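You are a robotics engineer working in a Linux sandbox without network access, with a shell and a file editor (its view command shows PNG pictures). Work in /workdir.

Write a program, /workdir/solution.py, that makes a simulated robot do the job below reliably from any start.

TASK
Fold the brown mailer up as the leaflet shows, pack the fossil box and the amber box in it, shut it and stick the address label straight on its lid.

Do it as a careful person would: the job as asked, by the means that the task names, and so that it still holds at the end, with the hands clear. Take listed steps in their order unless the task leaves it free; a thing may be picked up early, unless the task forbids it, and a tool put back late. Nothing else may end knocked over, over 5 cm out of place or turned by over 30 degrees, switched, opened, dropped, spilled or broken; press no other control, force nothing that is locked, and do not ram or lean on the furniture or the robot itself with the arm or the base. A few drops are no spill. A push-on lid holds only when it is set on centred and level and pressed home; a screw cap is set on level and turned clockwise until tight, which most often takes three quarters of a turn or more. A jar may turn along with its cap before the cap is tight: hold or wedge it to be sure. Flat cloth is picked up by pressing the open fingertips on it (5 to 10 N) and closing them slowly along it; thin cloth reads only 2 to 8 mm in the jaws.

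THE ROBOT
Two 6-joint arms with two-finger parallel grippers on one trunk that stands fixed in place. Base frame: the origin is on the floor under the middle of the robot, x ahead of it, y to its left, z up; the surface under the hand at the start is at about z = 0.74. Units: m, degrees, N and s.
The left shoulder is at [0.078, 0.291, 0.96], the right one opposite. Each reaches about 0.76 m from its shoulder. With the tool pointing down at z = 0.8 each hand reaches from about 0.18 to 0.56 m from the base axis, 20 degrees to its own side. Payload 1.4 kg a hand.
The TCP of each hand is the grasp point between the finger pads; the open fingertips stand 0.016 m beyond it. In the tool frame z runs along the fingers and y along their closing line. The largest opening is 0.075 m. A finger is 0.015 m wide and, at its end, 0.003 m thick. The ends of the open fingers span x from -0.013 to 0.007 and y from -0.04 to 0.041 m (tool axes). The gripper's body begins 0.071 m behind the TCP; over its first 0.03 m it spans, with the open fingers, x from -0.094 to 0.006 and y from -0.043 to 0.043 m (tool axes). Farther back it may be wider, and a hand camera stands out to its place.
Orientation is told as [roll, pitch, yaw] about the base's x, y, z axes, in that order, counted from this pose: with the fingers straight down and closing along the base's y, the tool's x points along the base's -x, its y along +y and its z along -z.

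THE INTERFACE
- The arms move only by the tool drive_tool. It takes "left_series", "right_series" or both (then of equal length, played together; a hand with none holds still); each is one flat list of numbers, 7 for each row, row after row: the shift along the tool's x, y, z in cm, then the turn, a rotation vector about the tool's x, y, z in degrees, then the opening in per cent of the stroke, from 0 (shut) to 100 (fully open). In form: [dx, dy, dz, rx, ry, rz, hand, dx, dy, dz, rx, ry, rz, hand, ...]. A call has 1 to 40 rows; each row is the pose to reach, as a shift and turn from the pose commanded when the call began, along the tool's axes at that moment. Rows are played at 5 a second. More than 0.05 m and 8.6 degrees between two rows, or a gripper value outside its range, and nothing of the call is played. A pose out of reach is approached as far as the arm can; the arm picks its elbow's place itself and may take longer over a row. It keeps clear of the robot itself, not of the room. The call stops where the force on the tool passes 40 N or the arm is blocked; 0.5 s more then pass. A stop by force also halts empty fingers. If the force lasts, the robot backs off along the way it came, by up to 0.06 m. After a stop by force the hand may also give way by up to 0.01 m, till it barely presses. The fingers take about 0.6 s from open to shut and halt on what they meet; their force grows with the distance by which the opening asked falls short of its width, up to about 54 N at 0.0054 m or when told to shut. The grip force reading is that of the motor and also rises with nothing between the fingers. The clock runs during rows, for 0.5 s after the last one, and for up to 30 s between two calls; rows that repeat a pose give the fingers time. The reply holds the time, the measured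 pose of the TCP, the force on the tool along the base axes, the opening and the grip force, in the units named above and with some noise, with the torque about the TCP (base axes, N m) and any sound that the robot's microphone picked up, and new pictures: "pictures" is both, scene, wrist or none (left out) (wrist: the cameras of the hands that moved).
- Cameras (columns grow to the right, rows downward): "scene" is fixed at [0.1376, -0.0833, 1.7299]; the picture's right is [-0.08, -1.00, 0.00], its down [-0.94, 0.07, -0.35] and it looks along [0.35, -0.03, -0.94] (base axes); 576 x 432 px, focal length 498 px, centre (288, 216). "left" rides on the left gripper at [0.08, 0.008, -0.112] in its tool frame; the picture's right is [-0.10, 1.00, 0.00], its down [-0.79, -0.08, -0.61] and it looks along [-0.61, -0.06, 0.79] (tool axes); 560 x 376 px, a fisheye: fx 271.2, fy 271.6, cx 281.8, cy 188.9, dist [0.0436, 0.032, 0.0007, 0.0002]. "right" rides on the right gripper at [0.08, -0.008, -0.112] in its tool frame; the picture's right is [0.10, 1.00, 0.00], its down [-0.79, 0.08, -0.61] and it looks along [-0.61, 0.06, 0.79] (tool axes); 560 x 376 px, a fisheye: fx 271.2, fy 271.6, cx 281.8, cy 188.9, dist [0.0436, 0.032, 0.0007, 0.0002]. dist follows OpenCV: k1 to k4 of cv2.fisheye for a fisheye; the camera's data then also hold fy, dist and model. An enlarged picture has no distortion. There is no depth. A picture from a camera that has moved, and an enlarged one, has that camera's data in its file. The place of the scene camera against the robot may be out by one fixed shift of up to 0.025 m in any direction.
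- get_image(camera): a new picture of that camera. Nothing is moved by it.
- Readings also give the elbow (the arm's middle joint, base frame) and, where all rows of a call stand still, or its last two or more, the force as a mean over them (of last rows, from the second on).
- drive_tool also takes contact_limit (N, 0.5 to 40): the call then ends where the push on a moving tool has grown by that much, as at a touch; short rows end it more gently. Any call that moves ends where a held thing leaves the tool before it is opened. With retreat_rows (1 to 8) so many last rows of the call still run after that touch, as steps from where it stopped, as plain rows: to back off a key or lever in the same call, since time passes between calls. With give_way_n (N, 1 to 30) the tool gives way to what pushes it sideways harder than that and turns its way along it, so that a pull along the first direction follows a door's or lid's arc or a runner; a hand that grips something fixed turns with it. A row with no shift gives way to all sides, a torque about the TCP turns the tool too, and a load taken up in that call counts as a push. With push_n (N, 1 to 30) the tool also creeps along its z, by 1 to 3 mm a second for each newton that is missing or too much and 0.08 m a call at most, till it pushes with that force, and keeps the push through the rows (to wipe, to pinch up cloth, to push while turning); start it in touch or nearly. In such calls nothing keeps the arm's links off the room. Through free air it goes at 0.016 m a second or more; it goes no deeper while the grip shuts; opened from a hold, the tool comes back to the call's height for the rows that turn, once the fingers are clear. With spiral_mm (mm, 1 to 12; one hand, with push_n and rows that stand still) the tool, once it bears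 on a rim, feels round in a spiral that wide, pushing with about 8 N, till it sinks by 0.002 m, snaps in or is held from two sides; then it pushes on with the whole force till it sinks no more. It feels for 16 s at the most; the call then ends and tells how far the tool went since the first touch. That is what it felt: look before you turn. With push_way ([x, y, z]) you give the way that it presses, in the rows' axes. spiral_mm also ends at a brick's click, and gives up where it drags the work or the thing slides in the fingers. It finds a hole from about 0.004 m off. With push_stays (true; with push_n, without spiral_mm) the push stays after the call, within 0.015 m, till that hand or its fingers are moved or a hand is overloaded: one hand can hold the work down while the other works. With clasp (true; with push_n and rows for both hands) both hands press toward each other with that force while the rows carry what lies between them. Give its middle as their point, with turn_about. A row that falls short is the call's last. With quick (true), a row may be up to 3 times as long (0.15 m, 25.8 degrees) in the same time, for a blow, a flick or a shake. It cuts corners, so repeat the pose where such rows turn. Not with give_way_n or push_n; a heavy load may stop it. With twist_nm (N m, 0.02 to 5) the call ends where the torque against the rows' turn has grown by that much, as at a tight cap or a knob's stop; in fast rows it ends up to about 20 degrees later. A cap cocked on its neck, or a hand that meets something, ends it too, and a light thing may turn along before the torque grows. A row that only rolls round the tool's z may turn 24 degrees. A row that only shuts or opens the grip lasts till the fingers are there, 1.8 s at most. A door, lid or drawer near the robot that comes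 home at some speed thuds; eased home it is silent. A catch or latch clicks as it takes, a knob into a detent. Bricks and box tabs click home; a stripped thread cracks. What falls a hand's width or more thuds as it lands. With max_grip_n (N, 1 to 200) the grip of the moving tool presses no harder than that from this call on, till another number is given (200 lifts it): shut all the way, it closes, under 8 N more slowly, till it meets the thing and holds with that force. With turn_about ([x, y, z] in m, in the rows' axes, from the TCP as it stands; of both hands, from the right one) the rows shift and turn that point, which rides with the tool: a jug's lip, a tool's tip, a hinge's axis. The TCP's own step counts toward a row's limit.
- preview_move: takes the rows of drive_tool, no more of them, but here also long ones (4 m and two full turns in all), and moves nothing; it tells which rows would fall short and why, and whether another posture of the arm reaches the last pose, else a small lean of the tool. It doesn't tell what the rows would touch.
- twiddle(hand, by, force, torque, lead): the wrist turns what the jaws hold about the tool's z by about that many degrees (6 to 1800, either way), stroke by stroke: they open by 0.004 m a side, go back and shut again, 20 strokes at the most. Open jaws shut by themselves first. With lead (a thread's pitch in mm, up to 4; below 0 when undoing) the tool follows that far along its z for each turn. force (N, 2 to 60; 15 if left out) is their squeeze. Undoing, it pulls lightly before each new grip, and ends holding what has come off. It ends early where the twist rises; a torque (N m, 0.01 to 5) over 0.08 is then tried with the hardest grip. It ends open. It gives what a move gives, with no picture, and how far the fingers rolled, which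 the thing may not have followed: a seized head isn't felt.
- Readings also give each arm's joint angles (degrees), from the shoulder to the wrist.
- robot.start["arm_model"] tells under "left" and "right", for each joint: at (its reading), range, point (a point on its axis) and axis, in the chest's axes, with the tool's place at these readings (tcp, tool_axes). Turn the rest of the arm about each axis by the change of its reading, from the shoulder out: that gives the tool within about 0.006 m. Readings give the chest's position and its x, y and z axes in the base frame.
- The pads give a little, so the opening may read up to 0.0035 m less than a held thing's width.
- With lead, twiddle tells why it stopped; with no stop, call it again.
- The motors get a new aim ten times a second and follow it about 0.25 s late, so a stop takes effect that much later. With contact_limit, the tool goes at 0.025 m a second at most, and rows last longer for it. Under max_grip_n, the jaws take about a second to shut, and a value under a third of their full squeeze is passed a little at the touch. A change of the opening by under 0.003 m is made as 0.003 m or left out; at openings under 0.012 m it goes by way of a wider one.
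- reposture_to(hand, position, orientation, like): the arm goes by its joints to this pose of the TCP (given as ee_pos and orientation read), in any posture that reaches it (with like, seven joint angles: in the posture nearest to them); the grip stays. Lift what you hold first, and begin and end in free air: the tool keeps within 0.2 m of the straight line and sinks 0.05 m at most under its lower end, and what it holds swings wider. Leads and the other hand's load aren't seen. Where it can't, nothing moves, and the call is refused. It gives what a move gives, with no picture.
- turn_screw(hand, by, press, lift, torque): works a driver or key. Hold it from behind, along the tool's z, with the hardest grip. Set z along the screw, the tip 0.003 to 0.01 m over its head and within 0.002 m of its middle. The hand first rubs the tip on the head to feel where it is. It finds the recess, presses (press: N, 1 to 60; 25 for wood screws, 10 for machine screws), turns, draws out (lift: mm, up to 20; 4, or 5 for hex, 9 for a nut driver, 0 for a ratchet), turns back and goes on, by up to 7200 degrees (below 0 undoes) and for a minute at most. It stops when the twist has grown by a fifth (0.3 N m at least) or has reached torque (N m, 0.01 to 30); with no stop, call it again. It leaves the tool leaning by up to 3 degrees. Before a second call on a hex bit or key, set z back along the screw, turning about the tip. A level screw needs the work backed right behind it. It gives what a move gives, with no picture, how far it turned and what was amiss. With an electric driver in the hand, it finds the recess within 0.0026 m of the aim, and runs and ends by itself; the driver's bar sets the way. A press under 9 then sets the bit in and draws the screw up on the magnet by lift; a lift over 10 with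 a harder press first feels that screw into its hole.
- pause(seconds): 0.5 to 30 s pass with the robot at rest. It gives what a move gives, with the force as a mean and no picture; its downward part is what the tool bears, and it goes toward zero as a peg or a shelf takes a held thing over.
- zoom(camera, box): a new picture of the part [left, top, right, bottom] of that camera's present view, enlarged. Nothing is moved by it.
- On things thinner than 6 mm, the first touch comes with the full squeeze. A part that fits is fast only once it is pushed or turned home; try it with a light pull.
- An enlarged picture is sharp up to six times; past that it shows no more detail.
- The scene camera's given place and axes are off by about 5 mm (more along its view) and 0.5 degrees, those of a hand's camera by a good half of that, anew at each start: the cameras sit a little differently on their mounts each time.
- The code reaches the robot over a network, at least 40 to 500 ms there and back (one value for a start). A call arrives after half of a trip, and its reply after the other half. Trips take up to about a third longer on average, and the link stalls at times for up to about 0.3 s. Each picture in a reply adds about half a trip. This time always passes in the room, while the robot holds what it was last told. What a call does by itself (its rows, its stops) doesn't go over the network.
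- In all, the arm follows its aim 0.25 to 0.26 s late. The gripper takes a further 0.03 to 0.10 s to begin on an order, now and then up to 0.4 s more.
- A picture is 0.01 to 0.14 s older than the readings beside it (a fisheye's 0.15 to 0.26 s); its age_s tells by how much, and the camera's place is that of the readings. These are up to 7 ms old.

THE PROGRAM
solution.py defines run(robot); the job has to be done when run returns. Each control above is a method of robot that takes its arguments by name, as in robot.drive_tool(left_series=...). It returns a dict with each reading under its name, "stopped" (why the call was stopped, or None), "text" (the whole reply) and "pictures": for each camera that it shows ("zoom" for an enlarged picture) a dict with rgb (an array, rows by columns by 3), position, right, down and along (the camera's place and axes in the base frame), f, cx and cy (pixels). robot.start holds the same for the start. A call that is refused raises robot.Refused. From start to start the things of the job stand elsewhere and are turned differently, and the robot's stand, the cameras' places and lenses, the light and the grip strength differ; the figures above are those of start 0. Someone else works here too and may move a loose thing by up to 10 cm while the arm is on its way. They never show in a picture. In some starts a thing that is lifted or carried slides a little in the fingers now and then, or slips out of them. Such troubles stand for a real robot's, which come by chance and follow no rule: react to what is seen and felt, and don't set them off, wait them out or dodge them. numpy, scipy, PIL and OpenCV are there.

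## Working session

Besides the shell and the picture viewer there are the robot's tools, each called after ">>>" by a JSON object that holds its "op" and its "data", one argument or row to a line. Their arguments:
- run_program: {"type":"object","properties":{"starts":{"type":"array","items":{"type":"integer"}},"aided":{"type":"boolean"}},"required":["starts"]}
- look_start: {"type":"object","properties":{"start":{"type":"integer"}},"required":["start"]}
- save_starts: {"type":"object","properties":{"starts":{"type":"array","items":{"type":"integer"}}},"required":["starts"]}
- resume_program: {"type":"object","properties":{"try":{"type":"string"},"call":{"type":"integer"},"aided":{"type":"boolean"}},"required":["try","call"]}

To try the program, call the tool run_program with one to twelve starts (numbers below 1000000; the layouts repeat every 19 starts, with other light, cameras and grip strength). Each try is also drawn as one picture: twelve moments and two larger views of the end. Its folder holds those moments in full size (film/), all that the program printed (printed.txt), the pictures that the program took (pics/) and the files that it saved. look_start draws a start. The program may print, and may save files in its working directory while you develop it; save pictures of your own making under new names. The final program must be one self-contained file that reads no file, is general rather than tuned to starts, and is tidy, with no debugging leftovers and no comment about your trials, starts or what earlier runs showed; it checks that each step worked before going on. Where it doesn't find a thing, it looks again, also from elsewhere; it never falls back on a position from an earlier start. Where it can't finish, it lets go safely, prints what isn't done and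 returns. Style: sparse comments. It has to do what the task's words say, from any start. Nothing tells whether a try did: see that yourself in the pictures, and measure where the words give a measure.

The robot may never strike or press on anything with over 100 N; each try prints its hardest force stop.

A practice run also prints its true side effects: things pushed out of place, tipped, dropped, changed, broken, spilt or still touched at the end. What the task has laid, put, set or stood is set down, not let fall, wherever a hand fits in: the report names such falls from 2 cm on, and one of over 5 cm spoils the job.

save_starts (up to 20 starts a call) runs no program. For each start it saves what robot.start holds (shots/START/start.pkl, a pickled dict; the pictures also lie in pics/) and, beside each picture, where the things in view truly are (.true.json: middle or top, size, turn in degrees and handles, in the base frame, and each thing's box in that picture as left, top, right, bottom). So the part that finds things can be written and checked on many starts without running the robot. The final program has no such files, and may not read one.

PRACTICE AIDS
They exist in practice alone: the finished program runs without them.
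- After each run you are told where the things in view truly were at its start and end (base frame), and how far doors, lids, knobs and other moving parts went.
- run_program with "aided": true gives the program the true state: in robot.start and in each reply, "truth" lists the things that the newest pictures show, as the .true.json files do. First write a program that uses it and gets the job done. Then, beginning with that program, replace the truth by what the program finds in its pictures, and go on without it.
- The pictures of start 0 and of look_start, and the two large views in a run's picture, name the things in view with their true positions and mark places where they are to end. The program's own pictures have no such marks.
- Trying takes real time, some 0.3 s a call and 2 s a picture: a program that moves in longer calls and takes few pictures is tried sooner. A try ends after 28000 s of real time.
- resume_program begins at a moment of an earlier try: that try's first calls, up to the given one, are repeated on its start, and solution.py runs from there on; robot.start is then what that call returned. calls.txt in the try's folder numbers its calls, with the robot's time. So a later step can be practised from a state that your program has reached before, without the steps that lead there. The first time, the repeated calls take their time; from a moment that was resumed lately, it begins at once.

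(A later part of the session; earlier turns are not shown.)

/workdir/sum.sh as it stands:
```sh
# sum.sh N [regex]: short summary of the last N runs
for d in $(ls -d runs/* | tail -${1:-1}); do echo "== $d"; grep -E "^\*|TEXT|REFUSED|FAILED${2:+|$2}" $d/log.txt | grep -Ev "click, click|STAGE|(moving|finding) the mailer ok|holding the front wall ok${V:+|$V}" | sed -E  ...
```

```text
truly, parts that move: brown mailer left inner wall turns from 90 (shut) to 0 (open) degrees: 0 at the start, 0 to 0.2 on the way, 0.2 at the end; brown mailer right back ear turns from 90 (shut) to 0 (open) degrees: 0 at the start, -20 to 146.5 on the way, 79.7 at the end; brown mailer left wall top turns from 90 (shut) to 0 (open) degrees: 0 at the start, -0.2 to 0.5 on the way, 0.4 at the end; brown mailer back wall turns from 90 (shut) to 0 (open) degrees: -0 at the start, -0 to 145 on the way, 84.7 at the end; brown mailer right outer wall turns from 90 (shut) to 0 (open) degrees: -0 at the start, -0 to 90.4 on the way, 35.6 at the end; brown mailer left outer wall turns from 90 (shut) to 0 (open) degrees: -0 at the start, -0.1 to 2.7 on the way, 0.6 at the end; brown mailer right wall top turns from 90 (shut) to 0 (open) degrees: 0 at the start, -1.6 to 94.4 on the way, 70.1 at the end; brown mailer right lid wing turns from 90 (shut) to 0 (open) degrees: 0 at the start, -1.7 to 10.3 on the way, 0.6 at the end
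raising the front wall: stopped in row 9 (left hand): the force on the tool passed its limit at 45 N (the readings are from after the stop); the commanded pose is now the measured one
raising the front wall: the fingers hold 0.0 mm
rolling the right side wall: stopped in row 10 (left hand): the force on the tool passed its limit at 40 N (the readings are from after the stop); the commanded pose is now the measured one
rolling the right side wall: the inner wall does not turn in
rolling the right side wall: the inner wall does not turn in

start 25: the program ran to its end; ended at 974 s after 367 calls; force stops 0; side effects: none; picture: runs/089_start25/film.png
truly, at the start (base frame, m): brown mailer middle [0.313, 0.094, 0.741], turned -62.0 degrees; fossil box middle [0.307, 0.371, 0.753], turned 81.0 degrees; brown mailer inside top [0.316, 0.096, 0.743], turned -62.0 degrees; amber box middle [0.402, 0.355, 0.753], turned 81.0 degrees; address label middle [0.344, -0.268, 0.815], turned -69.0 degrees; brown mailer right front ear middle [0.291, -0.038, 0.741], turned to -0.0 degrees (shut 90.0, open 0.0); brown mailer front wall middle [0.239, 0.055, 0.741], turned to 0.0 degrees (shut 90.0, open 0.0); brown mailer right outer wall middle [0.367, -0.008, 0.741], turned to -0.0 degrees (shut 90.0, open 0.0); brown mailer right wall top middle [0.383, -0.037, 0.741], turned to 0.0 degrees (shut 90.0, open 0.0); brown mailer right inner wall middle [0.398, -0.065, 0.741], turned to 0.0 degrees (shut 90.0, open 0.0); brown mailer right back ear middle [0.435, 0.04, 0.741], turned to 0.0 degrees (shut 90.0, open 0.0); brown mailer left inner wall middle [0.227, 0.253, 0.741], turned to 0.0 degrees (shut 90.0, open 0.0); brown mailer left wall top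 middle [0.242, 0.225, 0.741], turned to 0.0 degrees (shut 90.0, open 0.0); brown mailer left back ear middle [0.335, 0.226, 0.741], turned to 0.0 degrees (shut 90.0, open 0.0); brown mailer left outer wall middle [0.258, 0.196, 0.741], turned to -0.0 degrees (shut 90.0, open 0.0); swap tray middle [0.354, 0.363, 0.746], turned 81.0 degrees
truly, at the end (base frame, m): brown mailer middle [0.462, 0.091, 0.741], turned -100.0 degrees; fossil box middle [0.456, 0.068, 0.751], turned -10.0 degrees; brown mailer inside top [0.466, 0.091, 0.743], turned -100.0 degrees; amber box middle [0.403, 0.367, 0.753], turned 85.0 degrees; address label middle [0.344, -0.268, 0.815], turned -69.0 degrees; swap tray middle [0.356, 0.372, 0.746], turned 85.0 degrees; label feeder middle [0.386, -0.252, 0.777], turned -69.0 degrees; yellow t-shirt middle [0.556, -0.475, 0.785], its own corners (two of the hem, then the upper outer ends) [[0.554, -0.538, 0.747], [0.551, -0.486, 0.746], [0.652, -0.419, 0.746], [0.473, -0.524, 0.746]], the middle of its top edge [0.58, -0.422, 0.761], 16% lying open; washing trug middle [0.56, -0.477, 0.775], turned -90.0 degrees
truly, parts that move: brown mailer right front ear turns from 90 (shut) to 0 (open) degrees: -0 at the start, -1.3 to 143.8 on the way, 89.5 at the end; brown mailer front wall turns from 90 (shut) to 0 (open) degrees: 0 at the start, 0 to 95.6 on the way, 89.3 at the end; brown mailer right outer wall turns from 90 (shut) to 0 (open) degrees: -0 at the start, -0 to 90.4 on the way, 89.6 at the end; brown mailer right wall top turns from 90 (shut) to 0 (open) degrees: 0 at the start, 0 to 99 on the way, 81.1 at the end; brown mailer right inner wall turns from 90 (shut) to 0 (open) degrees: 0 at the start, -4.8 to 107.8 on the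 way, 98.1 at the end; brown mailer right back ear turns from 90 (shut) to 0 (open) degrees: 0 at the start, -23.5 to 151.5 on the way, 89.5 at the end; brown mailer left inner wall turns from 90 (shut) to 0 (open) degrees: 0 at the start, -3.5 to 110.1 on the way, 98.7 at the end; brown mailer left wall top turns from 90 (shut) to 0 (open) degrees: 0 at the start, -0.2 to 98.9 on the way, 80.5 at the end

start 28: the program ran to its end; ended at 977 s after 389 calls; force stops 0; side effects: none; picture: runs/089_start28/film.png
truly, at the start (base frame, m): brown mailer middle [0.462, 0.128, 0.741], turned -85.0 degrees; fossil box middle [0.604, 0.326, 0.753], turned -169.0 degrees; brown mailer inside top [0.466, 0.129, 0.743], turned -85.0 degrees; amber box middle [0.586, 0.42, 0.753], turned -169.0 degrees; address label middle [0.502, -0.253, 0.815], turned -50.0 degrees; brown mailer right front ear middle [0.388, 0.016, 0.741], turned to -0.0 degrees (shut 90.0, open 0.0); brown mailer right inner wall middle [0.476, -0.052, 0.741], turned to 0.0 degrees (shut 90.0, open 0.0); brown mailer right wall top middle [0.474, -0.019, 0.741], turned to 0.0 degrees (shut 90.0, open 0.0); brown mailer front wall middle [0.379, 0.122, 0.741], turned to 0.0 degrees (shut 90.0, open 0.0); brown mailer right outer wall middle [0.471, 0.013, 0.741], turned to -0.0 degrees (shut 90.0, open 0.0); label feeder middle [0.537, -0.224, 0.777], turned -50.0 degrees; brown mailer right back ear middle [0.552, 0.029, 0.741], turned to 0.0 degrees (shut 90.0, open 0.0); brown mailer left front ear middle [0.371, 0.228, 0.741], turned to -0.0 degrees (shut 90.0, open 0.0); brown mailer left inner wall middle [0.447, 0.308, 0.741], turned to 0.0 degrees (shut 90.0, open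 0.0); brown mailer back wall middle [0.545, 0.135, 0.741], turned to -0.0 degrees (shut 90.0, open 0.0); brown mailer left wall top middle [0.45, 0.276, 0.741], turned to 0.0 degrees (shut 90.0, open 0.0)
truly, at the end (base frame, m): brown mailer middle [0.455, 0.102, 0.741], turned -96.0 degrees; fossil box middle [0.45, 0.077, 0.751], turned 173.0 degrees; brown mailer inside top [0.459, 0.101, 0.743], turned -96.0 degrees; amber box middle [0.586, 0.42, 0.753], turned -169.0 degrees; address label middle [0.502, -0.253, 0.815], turned -50.0 degrees
truly, parts that move: brown mailer right front ear turns from 90 (shut) to 0 (open) degrees: -0 at the start, -1.4 to 150.9 on the way, 89.5 at the end; brown mailer right inner wall turns from 90 (shut) to 0 (open) degrees: 0 at the start, -3.1 to 112.1 on the way, 98.7 at the end; brown mailer right wall top turns from 90 (shut) to 0 (open) degrees: 0 at the start, 0 to 98 on the way, 80.5 at the end; brown mailer front wall turns from 90 (shut) to 0 (open) degrees: 0 at the start, 0 to 91.4 on the way, 89.8 at the end; brown mailer right outer wall turns from 90 (shut) to 0 (open) degrees: -0 at the start, -0 to 90.4 on the way, 89.6 at the end; brown mailer right back ear turns from 90 (shut) to 0 (open) degrees: 0 at the start, -20.2 to 150 on the way, 89.5 at the end; brown mailer left front ear turns from 90 (shut) to 0 (open) degrees: -0 at the start, -0.2 to 144 on the way, 89.5 at the end; brown mailer left inner wall turns from 90 (shut) to 0 (open) degrees: 0 at the start, -3.8 to 108.8 on the way, 98.6 at the end

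start 29: the program ran to its end; ended at 1043 s after 379 calls; force stops 0; side effects: none; picture: runs/089_start29/film.png
truly, at the start (base frame, m): brown mailer middle [0.338, 0.067, 0.741], turned -110.0 degrees; fossil box middle [0.455, 0.383, 0.753], turned -79.0 degrees; brown mailer inside top [0.342, 0.065, 0.743], turned -110.0 degrees; amber box middle [0.361, 0.365, 0.753], turned -79.0 degrees; address label middle [0.397, -0.241, 0.815], turned -89.0 degrees; brown mailer right front ear middle [0.225, -0.005, 0.741], turned to -0.0 degrees (shut 90.0, open 0.0); brown mailer right outer wall middle [0.299, -0.042, 0.741], turned to -0.0 degrees (shut 90.0, open 0.0); brown mailer right wall top middle [0.288, -0.073, 0.741], turned to 0.0 degrees (shut 90.0, open 0.0); brown mailer front wall middle [0.26, 0.095, 0.741], turned to 0.0 degrees (shut 90.0, open 0.0); brown mailer right inner wall middle [0.277, -0.103, 0.741], turned to 0.0 degrees (shut 90.0, open 0.0); brown mailer right back ear middle [0.379, -0.061, 0.741], turned to 0.0 degrees (shut 90.0, open 0.0); brown mailer back wall middle [0.417, 0.039, 0.741], turned to -0.0 degrees (shut 90.0, open 0.0); brown mailer left front ear middle [0.296, 0.194, 0.741], turned to -0.0 degrees (shut 90.0, open 0.0); brown mailer left outer wall middle [0.377, 0.176, 0.741], turned to -0.0 degrees (shut 90.0, open 0.0); brown mailer right lid wing middle [0.462, -0.08, 0.741], turned to 0.0 degrees (shut 90.0, open 0.0); brown mailer left inner wall middle [0.399, 0.237, 0.741], turned to 0.0 degrees (shut 90.0, open 0.0)
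truly, at the end (base frame, m): brown mailer middle [0.448, 0.055, 0.741], turned -84.0 degrees; fossil box middle [0.449, 0.029, 0.751], turned 5.0 degrees; brown mailer inside top [0.452, 0.055, 0.743], turned -84.0 degrees; amber box middle [0.361, 0.365, 0.753], turned -79.0 degrees; address label middle [0.397, -0.241, 0.815], turned -89.0 degrees; swap tray middle [0.408, 0.374, 0.746], turned -79.0 degrees; yellow t-shirt middle [0.556, -0.475, 0.785], its own corners (two of the hem, then the upper outer ends) [[0.554, -0.538, 0.747], [0.551, -0.486, 0.746], [0.652, -0.419, 0.746], [0.473, -0.524, 0.746]], the middle of its top edge [0.58, -0.422, 0.761], 16% lying open; washing trug middle [0.56, -0.477, 0.775], turned -90.0 degrees
truly, parts that move: brown mailer right front ear turns from 90 (shut) to 0 (open) degrees: -0 at the start, -1.5 to 150.6 on the way, 89.5 at the end; brown mailer right outer wall turns from 90 (shut) to 0 (open) degrees: -0 at the start, -0 to 91.1 on the way, 89.6 at the end; brown mailer right wall top turns from 90 (shut) to 0 (open) degrees: 0 at the start, 0 to 98 on the way, 81.2 at the end; brown mailer front wall turns from 90 (shut) to 0 (open) degrees: 0 at the start, 0 to 93.2 on the way, 90.5 at the end; brown mailer right inner wall turns from 90 (shut) to 0 (open) degrees: 0 at the start, -2.6 to 112.2 on the way, 98.1 at the end; brown mailer right back ear turns from 90 (shut) to 0 (open) degrees: 0 at the start, -21.7 to 146.2 on the way, 89.5 at the end; brown mailer back wall turns from 90 (shut) to 0 (open) degrees: -0 at the start, -0 to 145.6 on the way, 89.4 at the end; brown mailer left front ear turns from 90 (shut) to 0 (open) degrees: -0 at the start, -0 to 153.2 on the way, 89.5 at the end

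start 36: the program ran to its end; ended at 910 s after 353 calls; force stops 0; side effects: none; picture: runs/089_start36/film.png
truly, at the start (base frame, m): brown mailer middle [0.281, 0.047, 0.741], turned -60.0 degrees; fossil box middle [0.377, 0.338, 0.753], turned 96.0 degrees; brown mailer inside top [0.284, 0.049, 0.743], turned -60.0 degrees; amber box middle [0.473, 0.348, 0.753], turned 96.0 degrees; address label middle [0.411, -0.274, 0.815], turned -76.0 degrees; brown mailer right outer wall middle [0.339, -0.053, 0.741], turned to -0.0 degrees (shut 90.0, open 0.0); brown mailer right wall top middle [0.355, -0.081, 0.741], turned to 0.0 degrees (shut 90.0, open 0.0); brown mailer right inner wall middle [0.371, -0.109, 0.741], turned to 0.0 degrees (shut 90.0, open 0.0); brown mailer right front ear middle [0.263, -0.086, 0.741], turned to -0.0 degrees (shut 90.0, open 0.0); brown mailer left back ear middle [0.299, 0.18, 0.741], turned to 0.0 degrees (shut 90.0, open 0.0); brown mailer left lid wing middle [0.376, 0.214, 0.741], turned to 0.0 degrees (shut 90.0, open 0.0); brown mailer right back ear middle [0.405, -0.003, 0.741], turned to 0.0 degrees (shut 90.0, open 0.0); brown mailer left inner wall middle [0.19, 0.203, 0.741], turned to 0.0 degrees (shut 90.0, open 0.0); brown mailer left wall top middle [0.206, 0.176, 0.741], turned to 0.0 degrees (shut 90.0, open 0.0); brown mailer left outer wall middle [0.223, 0.147, 0.741], turned to -0.0 degrees (shut 90.0, open 0.0); brown mailer front wall middle [0.209, 0.005, 0.741], turned to 0.0 degrees (shut 90.0, open 0.0)
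truly, at the end (base frame, m): brown mailer middle [0.405, 0.118, 0.741], turned -107.0 degrees; fossil box middle [0.393, 0.094, 0.751], turned 164.0 degrees; brown mailer inside top [0.409, 0.117, 0.743], turned -107.0 degrees; amber box middle [0.473, 0.348, 0.753], turned 96.0 degrees; address label middle [0.411, -0.274, 0.815], turned -76.0 degrees; swap tray middle [0.425, 0.343, 0.746], turned 96.0 degrees; yellow t-shirt middle [0.556, -0.525, 0.785], its own corners (two of the hem, then the upper outer ends) [[0.554, -0.588, 0.747], [0.551, -0.536, 0.746], [0.652, -0.469, 0.746], [0.473, -0.574, 0.746]], the middle of its top edge [0.58, -0.472, 0.761], 16% lying open; washing trug middle [0.56, -0.527, 0.775], turned -90.0 degrees; label feeder middle [0.455, -0.263, 0.777], turned -76.0 degrees
truly, parts that move: brown mailer right outer wall turns from 90 (shut) to 0 (open) degrees: -0 at the start, -0 to 90.4 on the way, 89.6 at the end; brown mailer right wall top turns from 90 (shut) to 0 (open) degrees: 0 at the start, 0 to 99.2 on the way, 81.2 at the end; brown mailer right inner wall turns from 90 (shut) to 0 (open) degrees: 0 at the start, -3.3 to 112.1 on the way, 98.1 at the end; brown mailer right front ear turns from 90 (shut) to 0 (open) degrees: -0 at the start, -0 to 144.9 on the way, 89.5 at the end; brown mailer left back ear turns from 90 (shut) to 0 (open) degrees: 0 at the start, -21 to 146.5 on the way, 89.5 at the end; brown mailer left lid wing turns from 90 (shut) to 0 (open) degrees: 0 at the start, 0 to 12 on the way, 1.4 at the end; brown mailer right back ear turns from 90 (shut) to 0 (open) degrees: 0 at the start, -21 to 144.2 on the way, 89.5 at the end; brown mailer left inner wall turns from 90 (shut) to 0 (open) degrees: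 0 at the start, -4.3 to 112.6 on the way, 98.5 at the end

start 21: the program ran to its end; ended at 1193 s after 403 calls; force stops 0; side effects: none; picture: runs/089_start21/film.png
truly, at the start (base frame, m): brown mailer middle [0.372, 0.057, 0.741], turned -115.0 degrees; fossil box middle [0.441, 0.336, 0.753], turned -99.0 degrees; brown mailer inside top [0.376, 0.055, 0.743], turned -115.0 degrees; amber box middle [0.346, 0.351, 0.753], turned -99.0 degrees; address label middle [0.432, -0.24, 0.815], turned -81.0 degrees; brown mailer right wall top middle [0.31, -0.078, 0.741], turned to 0.0 degrees (shut 90.0, open 0.0); brown mailer right inner wall middle [0.296, -0.107, 0.741], turned to 0.0 degrees (shut 90.0, open 0.0); brown mailer right outer wall middle [0.324, -0.048, 0.741], turned to -0.0 degrees (shut 90.0, open 0.0); brown mailer right front ear middle [0.253, -0.005, 0.741], turned to -0.0 degrees (shut 90.0, open 0.0); brown mailer right back ear middle [0.402, -0.074, 0.741], turned to 0.0 degrees (shut 90.0, open 0.0); brown mailer left front ear middle [0.342, 0.187, 0.741], turned to -0.0 degrees (shut 90.0, open 0.0); brown mailer front wall middle [0.297, 0.092, 0.741], turned to 0.0 degrees (shut 90.0, open 0.0); swap tray middle [0.394, 0.343, 0.746], turned -99.0 degrees; brown mailer left wall top middle [0.435, 0.191, 0.741], turned to 0.0 degrees (shut 90.0, open 0.0); brown mailer left inner wall middle [0.448, 0.22, 0.741], turned to 0.0 degrees (shut 90.0, open 0.0); brown mailer left outer wall middle [0.421, 0.161, 0.741], turned to -0.0 degrees (shut 90.0, open 0.0)
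truly, at the end (base frame, m): brown mailer middle [0.387, 0.023, 0.741], turned -100.0 degrees; fossil box middle [0.378, 0.0, 0.751], turned 166.0 degrees; brown mailer inside top [0.391, 0.022, 0.743], turned -100.0 degrees; amber box middle [0.346, 0.353, 0.753], turned -98.0 degrees; address label middle [0.432, -0.24, 0.815], turned -81.0 degrees; swap tray middle [0.393, 0.346, 0.746], turned -98.0 degrees
truly, parts that move: brown mailer right wall top turns from 90 (shut) to 0 (open) degrees: 0 at the start, 0 to 98.7 on the way, 80.6 at the end; brown mailer right inner wall turns from 90 (shut) to 0 (open) degrees: 0 at the start, -3.3 to 111.9 on the way, 98.6 at the end; brown mailer right outer wall turns from 90 (shut) to 0 (open) degrees: -0 at the start, -0 to 90.4 on the way, 89.6 at the end; brown mailer right front ear turns from 90 (shut) to 0 (open) degrees: -0 at the start, -1.4 to 146.9 on the way, 89.5 at the end; brown mailer right back ear turns from 90 (shut) to 0 (open) degrees: 0 at the start, -22.6 to 148.1 on the way, 89.5 at the end; brown mailer left front ear turns from 90 (shut) to 0 (open) degrees: -0 at the start, -0 to 145.6 on the way, 89.5 at the end; brown mailer front wall turns from 90 (shut) to 0 (open) degrees: 0 at the start, 0 to 95.7 on the way, 89.8 at the end; brown mailer left wall top turns from 90 (shut) to 0 (open) degrees: 0 at the start, -0.2 to 99.6 on the way, 80.2 at the end

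start 24: the program ran to its end; ended at 886 s after 322 calls; force stops 0; side effects: none; picture: runs/089_start24/film.png
truly, at the start (base frame, m): brown mailer middle [0.4, -0.051, 0.741], turned -121.0 degrees; fossil box middle [0.503, 0.306, 0.753], turned -79.0 degrees; brown mailer inside top [0.403, -0.053, 0.743], turned -121.0 degrees; amber box middle [0.409, 0.287, 0.753], turned -79.0 degrees; address label middle [0.451, -0.375, 0.815], turned -85.0 degrees; brown mailer right wall top middle [0.324, -0.178, 0.741], turned to 0.0 degrees (shut 90.0, open 0.0); brown mailer right outer wall middle [0.341, -0.15, 0.741], turned to -0.0 degrees (shut 90.0, open 0.0); brown mailer right inner wall middle [0.307, -0.206, 0.741], turned to 0.0 degrees (shut 90.0, open 0.0); brown mailer right back ear middle [0.416, -0.184, 0.741], turned to 0.0 degrees (shut 90.0, open 0.0); brown mailer right front ear middle [0.275, -0.1, 0.741], turned to -0.0 degrees (shut 90.0, open 0.0); brown mailer right lid wing middle [0.493, -0.218, 0.741], turned to 0.0 degrees (shut 90.0, open 0.0); brown mailer back wall middle [0.472, -0.094, 0.741], turned to -0.0 degrees (shut 90.0, open 0.0); brown mailer left front ear middle [0.384, 0.082, 0.741], turned to -0.0 degrees (shut 90.0, open 0.0); brown mailer front wall middle [0.328, -0.008, 0.741], turned to 0.0 degrees (shut 90.0, open 0.0); brown mailer lid middle [0.542, -0.136, 0.741], turned to -0.0 degrees (shut 90.0, open 0.0); label feeder middle [0.497, -0.371, 0.777], turned -85.0 degrees
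truly, at the end (base frame, m): brown mailer middle [0.461, -0.016, 0.741], turned -97.0 degrees; fossil box middle [0.455, -0.041, 0.751], turned -7.0 degrees; brown mailer inside top [0.465, -0.017, 0.743], turned -97.0 degrees; amber box middle [0.409, 0.287, 0.753], turned -79.0 degrees; address label middle [0.451, -0.375, 0.815], turned -85.0 degrees; label feeder middle [0.497, -0.371, 0.777], turned -85.0 degrees; swap tray middle [0.456, 0.297, 0.746], turned -79.0 degrees
truly, parts that move: brown mailer right wall top turns from 90 (shut) to 0 (open) degrees: 0 at the start, 0 to 99.1 on the way, 81.3 at the end; brown mailer right outer wall turns from 90 (shut) to 0 (open) degrees: -0 at the start, -0 to 90.4 on the way, 89.6 at the end; brown mailer right inner wall turns from 90 (shut) to 0 (open) degrees: 0 at the start, -4.3 to 110.2 on the way, 97.9 at the end; brown mailer right back ear turns from 90 (shut) to 0 (open) degrees: 0 at the start, -25.6 to 148.2 on the way, 89.5 at the end; brown mailer right front ear turns from 90 (shut) to 0 (open) degrees: -0 at the start, -3.6 to 147.2 on the way, 89.5 at the end; brown mailer right lid wing turns from 90 (shut) to 0 (open) degrees: 0 at the start, -0.4 to 12.7 on the way, 1.3 at the end; brown mailer back wall turns from 90 (shut) to 0 (open) degrees: -0 at the start, -0 to 146.9 on the way, 89.4 at the end; brown mailer left front ear turns from 90 (shut) to 0 (open) degrees: -0 at the start, -1.5 to 146.6 on the way, 89.5 at the end

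start 26: the program ran to its end; ended at 1296 s after 476 calls; force stops 0; side effects: none; picture: runs/089_start26/film.png
truly, at the start (base frame, m): brown mailer middle [0.242, -0.012, 0.741], turned -76.0 degrees; fossil box middle [0.417, 0.287, 0.753], turned 159.0 degrees; brown mailer inside top [0.246, -0.011, 0.743], turned -76.0 degrees; amber box middle [0.451, 0.376, 0.753], turned 159.0 degrees; address label middle [0.383, -0.359, 0.815], turned -83.0 degrees; brown mailer right outer wall middle [0.271, -0.124, 0.741], turned to -0.0 degrees (shut 90.0, open 0.0); brown mailer right back ear middle [0.348, -0.094, 0.741], turned to 0.0 degrees (shut 90.0, open 0.0); brown mailer right wall top middle [0.279, -0.155, 0.741], turned to 0.0 degrees (shut 90.0, open 0.0); brown mailer back wall middle [0.323, 0.009, 0.741], turned to -0.0 degrees (shut 90.0, open 0.0); brown mailer right front ear middle [0.189, -0.135, 0.741], turned to -0.0 degrees (shut 90.0, open 0.0); brown mailer front wall middle [0.161, -0.033, 0.741], turned to 0.0 degrees (shut 90.0, open 0.0); brown mailer right inner wall middle [0.287, -0.187, 0.741], turned to 0.0 degrees (shut 90.0, open 0.0); brown mailer left back ear middle [0.295, 0.112, 0.741], turned to 0.0 degrees (shut 90.0, open 0.0); brown mailer left inner wall middle [0.197, 0.163, 0.741], turned to 0.0 degrees (shut 90.0, open 0.0); brown mailer left wall top middle [0.205, 0.132, 0.741], turned to 0.0 degrees (shut 90.0, open 0.0); brown mailer right lid wing middle [0.427, -0.063, 0.741], turned to 0.0 degrees (shut 90.0, open 0.0)
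truly, at the end (base frame, m): brown mailer middle [0.385, -0.038, 0.741], turned -101.0 degrees; fossil box middle [0.382, -0.062, 0.751], turned 168.0 degrees; brown mailer inside top [0.389, -0.038, 0.743], turned -101.0 degrees; amber box middle [0.458, 0.411, 0.753], turned 168.0 degrees; address label middle [0.383, -0.359, 0.815], turned -83.0 degrees; label feeder middle [0.428, -0.354, 0.777], turned -83.0 degrees; swap tray middle [0.449, 0.365, 0.746], turned 169.0 degrees; yellow t-shirt middle [0.556, -0.525, 0.785], its own corners (two of the hem, then the upper outer ends) [[0.554, -0.588, 0.747], [0.551, -0.536, 0.746], [0.652, -0.469, 0.746], [0.473, -0.574, 0.746]], the middle of its top edge [0.58, -0.472, 0.761], 16% lying open; washing trug middle [0.56, -0.527, 0.775], turned -90.0 degrees
truly, parts that move: brown mailer right outer wall turns from 90 (shut) to 0 (open) degrees: -0 at the start, -0 to 90.5 on the way, 89.6 at the end; brown mailer right back ear turns from 90 (shut) to 0 (open) degrees: 0 at the start, -21 to 148 on the way, 89.5 at the end; brown mailer right wall top turns from 90 (shut) to 0 (open) degrees: 0 at the start, 0 to 97.7 on the way, 80.2 at the end; brown mailer back wall turns from 90 (shut) to 0 (open) degrees: -0 at the start, -0 to 145.3 on the way, 89.4 at the end; brown mailer right front ear turns from 90 (shut) to 0 (open) degrees: -0 at the start, -2.9 to 150.1 on the way, 89.5 at the end; brown mailer front wall turns from 90 (shut) to 0 (open) degrees: 0 at the start, 0 to 94.9 on the way, 89.5 at the end; brown mailer right inner wall turns from 90 (shut) to 0 (open) degrees: 0 at the start, -3.3 to 112.3 on the way, 99 at the end; brown mailer left back ear turns from 90 (shut) to 0 (open) degrees: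 0 at the start, -21 to 164.3 on the way, 89.5 at the end
creasing the back wall: the edge does not come up
raising the front wall: stopped in row 9 (right hand): the arm was blocked; the commanded pose is now the measured one
raising the front wall: the fingers hold 0.0 mm

start 27: the program ran to its end; ended at 927 s after 338 calls; force stops 0; side effects: none; picture: runs/089_start27/film.png
truly, at the start (base frame, m): brown mailer middle [0.336, -0.003, 0.741], turned -83.0 degrees; fossil box middle [0.473, 0.338, 0.753], turned 25.0 degrees; brown mailer inside top [0.34, -0.003, 0.743], turned -83.0 degrees; amber box middle [0.513, 0.251, 0.753], turned 25.0 degrees; address label middle [0.447, -0.294, 0.815], turned -124.0 degrees; brown mailer left wall top middle [0.318, 0.144, 0.741], turned to 0.0 degrees (shut 90.0, open 0.0); brown mailer left inner wall middle [0.314, 0.176, 0.741], turned to 0.0 degrees (shut 90.0, open 0.0); brown mailer left outer wall middle [0.322, 0.111, 0.741], turned to -0.0 degrees (shut 90.0, open 0.0); brown mailer left front ear middle [0.242, 0.092, 0.741], turned to -0.0 degrees (shut 90.0, open 0.0); brown mailer left back ear middle [0.405, 0.112, 0.741], turned to 0.0 degrees (shut 90.0, open 0.0); brown mailer right front ear middle [0.268, -0.119, 0.741], turned to -0.0 degrees (shut 90.0, open 0.0); brown mailer front wall middle [0.254, -0.013, 0.741], turned to 0.0 degrees (shut 90.0, open 0.0); brown mailer right outer wall middle [0.35, -0.118, 0.741], turned to -0.0 degrees (shut 90.0, open 0.0); brown mailer right wall top middle [0.354, -0.151, 0.741], turned to 0.0 degrees (shut 90.0, open 0.0); brown mailer right inner wall middle [0.358, -0.183, 0.741], turned to 0.0 degrees (shut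 90.0, open 0.0); brown mailer back wall middle [0.419, 0.007, 0.741], turned to -0.0 degrees (shut 90.0, open 0.0)
truly, at the end (base frame, m): brown mailer middle [0.41, 0.108, 0.741], turned -102.0 degrees; fossil box middle [0.4, 0.081, 0.751], turned -13.0 degrees; brown mailer inside top [0.413, 0.107, 0.743], turned -102.0 degrees; amber box middle [0.513, 0.251, 0.753], turned 25.0 degrees; address label middle [0.447, -0.294, 0.815], turned -124.0 degrees; label feeder middle [0.484, -0.319, 0.777], turned -124.0 degrees; yellow t-shirt middle [0.606, -0.525, 0.785], its own corners (two of the hem, then the upper outer ends) [[0.604, -0.588, 0.747], [0.601, -0.536, 0.746], [0.702, -0.469, 0.746], [0.523, -0.574, 0.746]], the middle of its top edge [0.63, -0.472, 0.761], 16% lying open; washing trug middle [0.61, -0.527, 0.775], turned -90.0 degrees
truly, parts that move: brown mailer left wall top turns from 90 (shut) to 0 (open) degrees: 0 at the start, 0 to 80.4 on the way, 78.9 at the end; brown mailer left inner wall turns from 90 (shut) to 0 (open) degrees: 0 at the start, -2.5 to 112.8 on the way, 100.2 at the end; brown mailer left outer wall turns from 90 (shut) to 0 (open) degrees: -0 at the start, -0 to 90.6 on the way, 89.6 at the end; brown mailer left front ear turns from 90 (shut) to 0 (open) degrees: -0 at the start, -1.8 to 152.6 on the way, 89.5 at the end; brown mailer left back ear turns from 90 (shut) to 0 (open) degrees: 0 at the start, -20.8 to 149.6 on the way, 89.5 at the end; brown mailer right front ear turns from 90 (shut) to 0 (open) degrees: -0 at the start, -0 to 141.5 on the way, 89.5 at the end; brown mailer front wall turns from 90 (shut) to 0 (open) degrees: 0 at the start, 0 to 93.3 on the way, 90.5 at the end; brown mailer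 right outer wall turns from 90 (shut) to 0 (open) degrees: -0 at the start, -0.1 to 90.4 on the way, 89.6 at the end

start 30: the program ran to its end; ended at 993 s after 351 calls; force stops 0; side effects: none; picture: runs/089_start30/film.png
truly, at the start (base frame, m): brown mailer middle [0.329, -0.05, 0.741], turned -71.0 degrees; fossil box middle [0.481, 0.287, 0.753], turned 1.0 degrees; brown mailer inside top [0.333, -0.048, 0.743], turned -71.0 degrees; amber box middle [0.483, 0.191, 0.753], turned 1.0 degrees; address label middle [0.415, -0.375, 0.815], turned -83.0 degrees; brown mailer left back ear middle [0.373, 0.077, 0.741], turned to 0.0 degrees (shut 90.0, open 0.0); brown mailer left inner wall middle [0.271, 0.122, 0.741], turned to 0.0 degrees (shut 90.0, open 0.0); brown mailer left wall top middle [0.282, 0.091, 0.741], turned to 0.0 degrees (shut 90.0, open 0.0); brown mailer left lid wing middle [0.456, 0.094, 0.741], turned to 0.0 degrees (shut 90.0, open 0.0); brown mailer left outer wall middle [0.292, 0.06, 0.741], turned to -0.0 degrees (shut 90.0, open 0.0); swap tray middle [0.482, 0.239, 0.746], turned 1.0 degrees; brown mailer front wall middle [0.25, -0.076, 0.741], turned to 0.0 degrees (shut 90.0, open 0.0); brown mailer right front ear middle [0.285, -0.176, 0.741], turned to -0.0 degrees (shut 90.0, open 0.0); brown mailer back wall middle [0.408, -0.023, 0.741], turned to -0.0 degrees (shut 90.0, open 0.0); brown mailer left front ear middle [0.217, 0.025, 0.741], turned to -0.0 degrees (shut 90.0, open 0.0); brown mailer right outer wall middle [0.366, -0.159, 0.741], turned to -0.0 degrees (shut 90.0, open 0.0)
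truly, at the end (base frame, m): brown mailer middle [0.407, 0.019, 0.741], turned -105.0 degrees; fossil box middle [0.4, -0.005, 0.751], turned -15.0 degrees; brown mailer inside top [0.411, 0.018, 0.743], turned -105.0 degrees; amber box middle [0.506, 0.198, 0.753], turned 10.0 degrees; address label middle [0.415, -0.375, 0.815], turned -83.0 degrees; label feeder middle [0.46, -0.37, 0.777], turned -83.0 degrees
truly, parts that move: brown mailer left back ear turns from 90 (shut) to 0 (open) degrees: 0 at the start, -21.8 to 148.1 on the way, 89.5 at the end; brown mailer left inner wall turns from 90 (shut) to 0 (open) degrees: 0 at the start, -4 to 109.6 on the way, 98.3 at the end; brown mailer left wall top turns from 90 (shut) to 0 (open) degrees: 0 at the start, 0 to 98.9 on the way, 81 at the end; brown mailer left lid wing turns from 90 (shut) to 0 (open) degrees: 0 at the start, -0.6 to 12.1 on the way, 1.3 at the end; brown mailer left outer wall turns from 90 (shut) to 0 (open) degrees: -0 at the start, -0 to 90.5 on the way, 89.6 at the end; brown mailer front wall turns from 90 (shut) to 0 (open) degrees: 0 at the start, 0 to 94.1 on the way, 90.4 at the end; brown mailer right front ear turns from 90 (shut) to 0 (open) degrees: -0 at the start, -0 to 141.6 on the way, 89.5 at the end; brown mailer back wall turns from 90 (shut) to 0 (open) degrees: -0 at the start, -0 to 145.7 on the way, 89.5 at the end
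```

```bash
cd /workdir; V=" ok " W=230 bash sum.sh 12
```

```text
== runs/089_start20
 TEXT ['stopped in row 8 (right hand): the held thing left the tool; ']
 TEXT ['stopped in row 8 (left hand): the held thing left the tool; ']
* END 373 PicklingError("Can't pickle <class '<run_path>.P'>: import of module '<run_path>' failed") [('attempt', 978), ('attempt', 584), ('loud', 973), ('save', 984)]
* truth 
== runs/089_start21
 TEXT ['stopped in row 6 (left hand): the held thing left the tool; ']
 TEXT ['stopped in row 8 (right hand): the held thing left the tool; ']
* END 402 PicklingError("Can't pickle <class '<run_path>.P'>: import of module '<run_path>' failed") [('attempt', 978), ('attempt', 584), ('loud', 973), ('save', 984)]
* truth 
== runs/089_start22
 TEXT ['stopped in row 4 (right hand): the held thing left the tool; ']
 TEXT ['stopped in row 8 (left hand): the held thing left the tool; ']
* 231 rolling the left side wall NOT OK [385 -9 -18] back=86(83) earFL=87(87) earBL=81 wingL=7(-0) outerL=88(45) topL=80(22) innerL=95(1) earBR=-9(-10)
 TEXT ['stopped in row 4 (left hand): the force on the tool passed its limit at 43 N ; ']
* TROUBLE 239 rolling the left side wall : stopped in row 4 (left hand): the force on the tool passed its limit at 43 N ; ['<lambda>', 'close_side', 'lock_side', 'move', 'go']
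 TEXT ['stopped in row 2 (left hand): the force on the tool passed its limit at 40 N ; ']
* TROUBLE 248 rolling the left side wall : stopped in row 2 (left hand): the force on the tool passed its limit at 40 N ; ['<lambda>', 'close_side', 'lock_side', 'move', 'go']
* END 251 Unfinished('rolling the left side wall') [('fold_side', 799), ('work', 638), ('attempt', 978), ('attempt', 587)]
* truth front=89 earBR=-10 back=87 earFL=83 earBL=84
== runs/089_start23
 TEXT ['stopped in row 9 (left hand): the force on the tool passed its limit at 45 N ; ']
* TROUBLE 184 raising the front wall : stopped in row 9 (left hand): the force on the tool passed its limit at 45 N ; ['<lambda>', 'raise_front', 'move', 'go']
* TROUBLE 204 raising the front wall : the fingers hold 0.0 mm ['<lambda>', 'raise_front']
 TEXT ['stopped in row 4 (left hand): the held thing left the tool; ']
 TEXT ['stopped in row 8 (right hand): the held thing left the tool; ']
 TEXT ['stopped in row 10 (left hand): the force on the tool passed its limit at 40 N ; ']
* TROUBLE 327 rolling the right side wall : stopped in row 10 (left hand): the force on the tool passed its limit at 40 N ; ['<lambda>', 'close_side', 'turn_down', 'move', 'go']
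* TROUBLE 334 rolling the right side wall : the inner wall does not turn in ['<lambda>', 'close_side']
* TROUBLE 341 rolling the right side wall : the inner wall does not turn in ['<lambda>', 'close_side']
* END 344 Unfinished('rolling the right side wall') [('fold_side', 799), ('work', 638), ('attempt', 978), ('attempt', 587)]
* truth front=87 earBL=-8 back=85 earFR=85 earBR=80
== runs/089_start24
* END 321 PicklingError("Can't pickle <class '<run_path>.P'>: import of module '<run_path>' failed") [('attempt', 978), ('attempt', 584), ('loud', 973), ('save', 984)]
* truth 
== runs/089_start25
 TEXT ['stopped in row 6 (left hand): the held thing left the tool; ']
 TEXT ['stopped in row 8 (right hand): the held thing left the tool; ']
 TEXT ['stopped in row 8 (left hand): the held thing left the tool; ']
 L 362 scene FAILED 22/0.17 fossil box [450 70 -5] err [ -6 2 -85] 
 L 364 scene FAILED 24/0.18 fossil box [450 70 -5] err [ -6 2 -85] 
 L 366 scene FAILED 20/0.15 fossil box [450 70 -5] err [ -6 2 -85] 
* END 366 PicklingError("Can't pickle <class '<run_path>.P'>: import of module '<run_path>' failed") [('attempt', 978), ('attempt', 584), ('loud', 973), ('save', 984)]
* truth 
== runs/089_start26
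* TROUBLE 103 creasing the back wall : the edge does not come up ['<lambda>', 'crease_back']
 TEXT ['stopped in row 6 (left hand): the held thing left the tool; ']
 TEXT ['stopped in row 9 (right hand): the arm was blocked; ']
* TROUBLE 268 raising the front wall : stopped in row 9 (right hand): the arm was blocked; ['<lambda>', 'raise_front', 'move', 'go']
* TROUBLE 289 raising the front wall : the fingers hold 0.0 mm ['<lambda>', 'raise_front']
* END 475 PicklingError("Can't pickle <class '<run_path>.P'>: import of module '<run_path>' failed") [('attempt', 978), ('attempt', 584), ('loud', 973), ('save', 984)]
* truth 
== runs/089_start27
 TEXT ['stopped in row 8 (left hand): the held thing left the tool; ']
* END 337 PicklingError("Can't pickle <class '<run_path>.P'>: import of module '<run_path>' failed") [('attempt', 978), ('attempt', 584), ('loud', 973), ('save', 984)]
* truth 
== runs/089_start28
 TEXT ['stopped in row 6 (left hand): the held thing left the tool; ']
 TEXT ['stopped in row 8 (right hand): the held thing left the tool; ']
 TEXT ['stopped in row 8 (left hand): the held thing left the tool; ']
* END 388 PicklingError("Can't pickle <class '<run_path>.P'>: import of module '<run_path>' failed") [('attempt', 978), ('attempt', 584), ('loud', 973), ('save', 984)]
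* truth 
== runs/089_start29
 TEXT ['stopped in row 8 (right hand): the held thing left the tool; ']
* END 378 PicklingError("Can't pickle <class '<run_path>.P'>: import of module '<run_path>' failed") [('attempt', 978), ('attempt', 584), ('loud', 973), ('save', 984)]
* truth 
== runs/089_start30
 TEXT ['stopped in row 8 (right hand): the held thing left the tool; ']
* END 350 PicklingError("Can't pickle <class '<run_path>.P'>: import of module '<run_path>' failed") [('attempt', 978), ('attempt', 584), ('loud', 973), ('save', 984)]
* truth 
== runs/089_start36
 TEXT ['stopped in row 6 (right hand): the held thing left the tool; ']
 TEXT ['stopped in row 8 (left hand): the held thing left the tool; ']
 TEXT ['stopped in row 8 (right hand): the held thing left the tool; ']
* END 352 PicklingError("Can't pickle <class '<run_path>.P'>: import of module '<run_path>' failed") [('attempt', 978), ('attempt', 584), ('loud', 973), ('save', 984)]
* truth 
```

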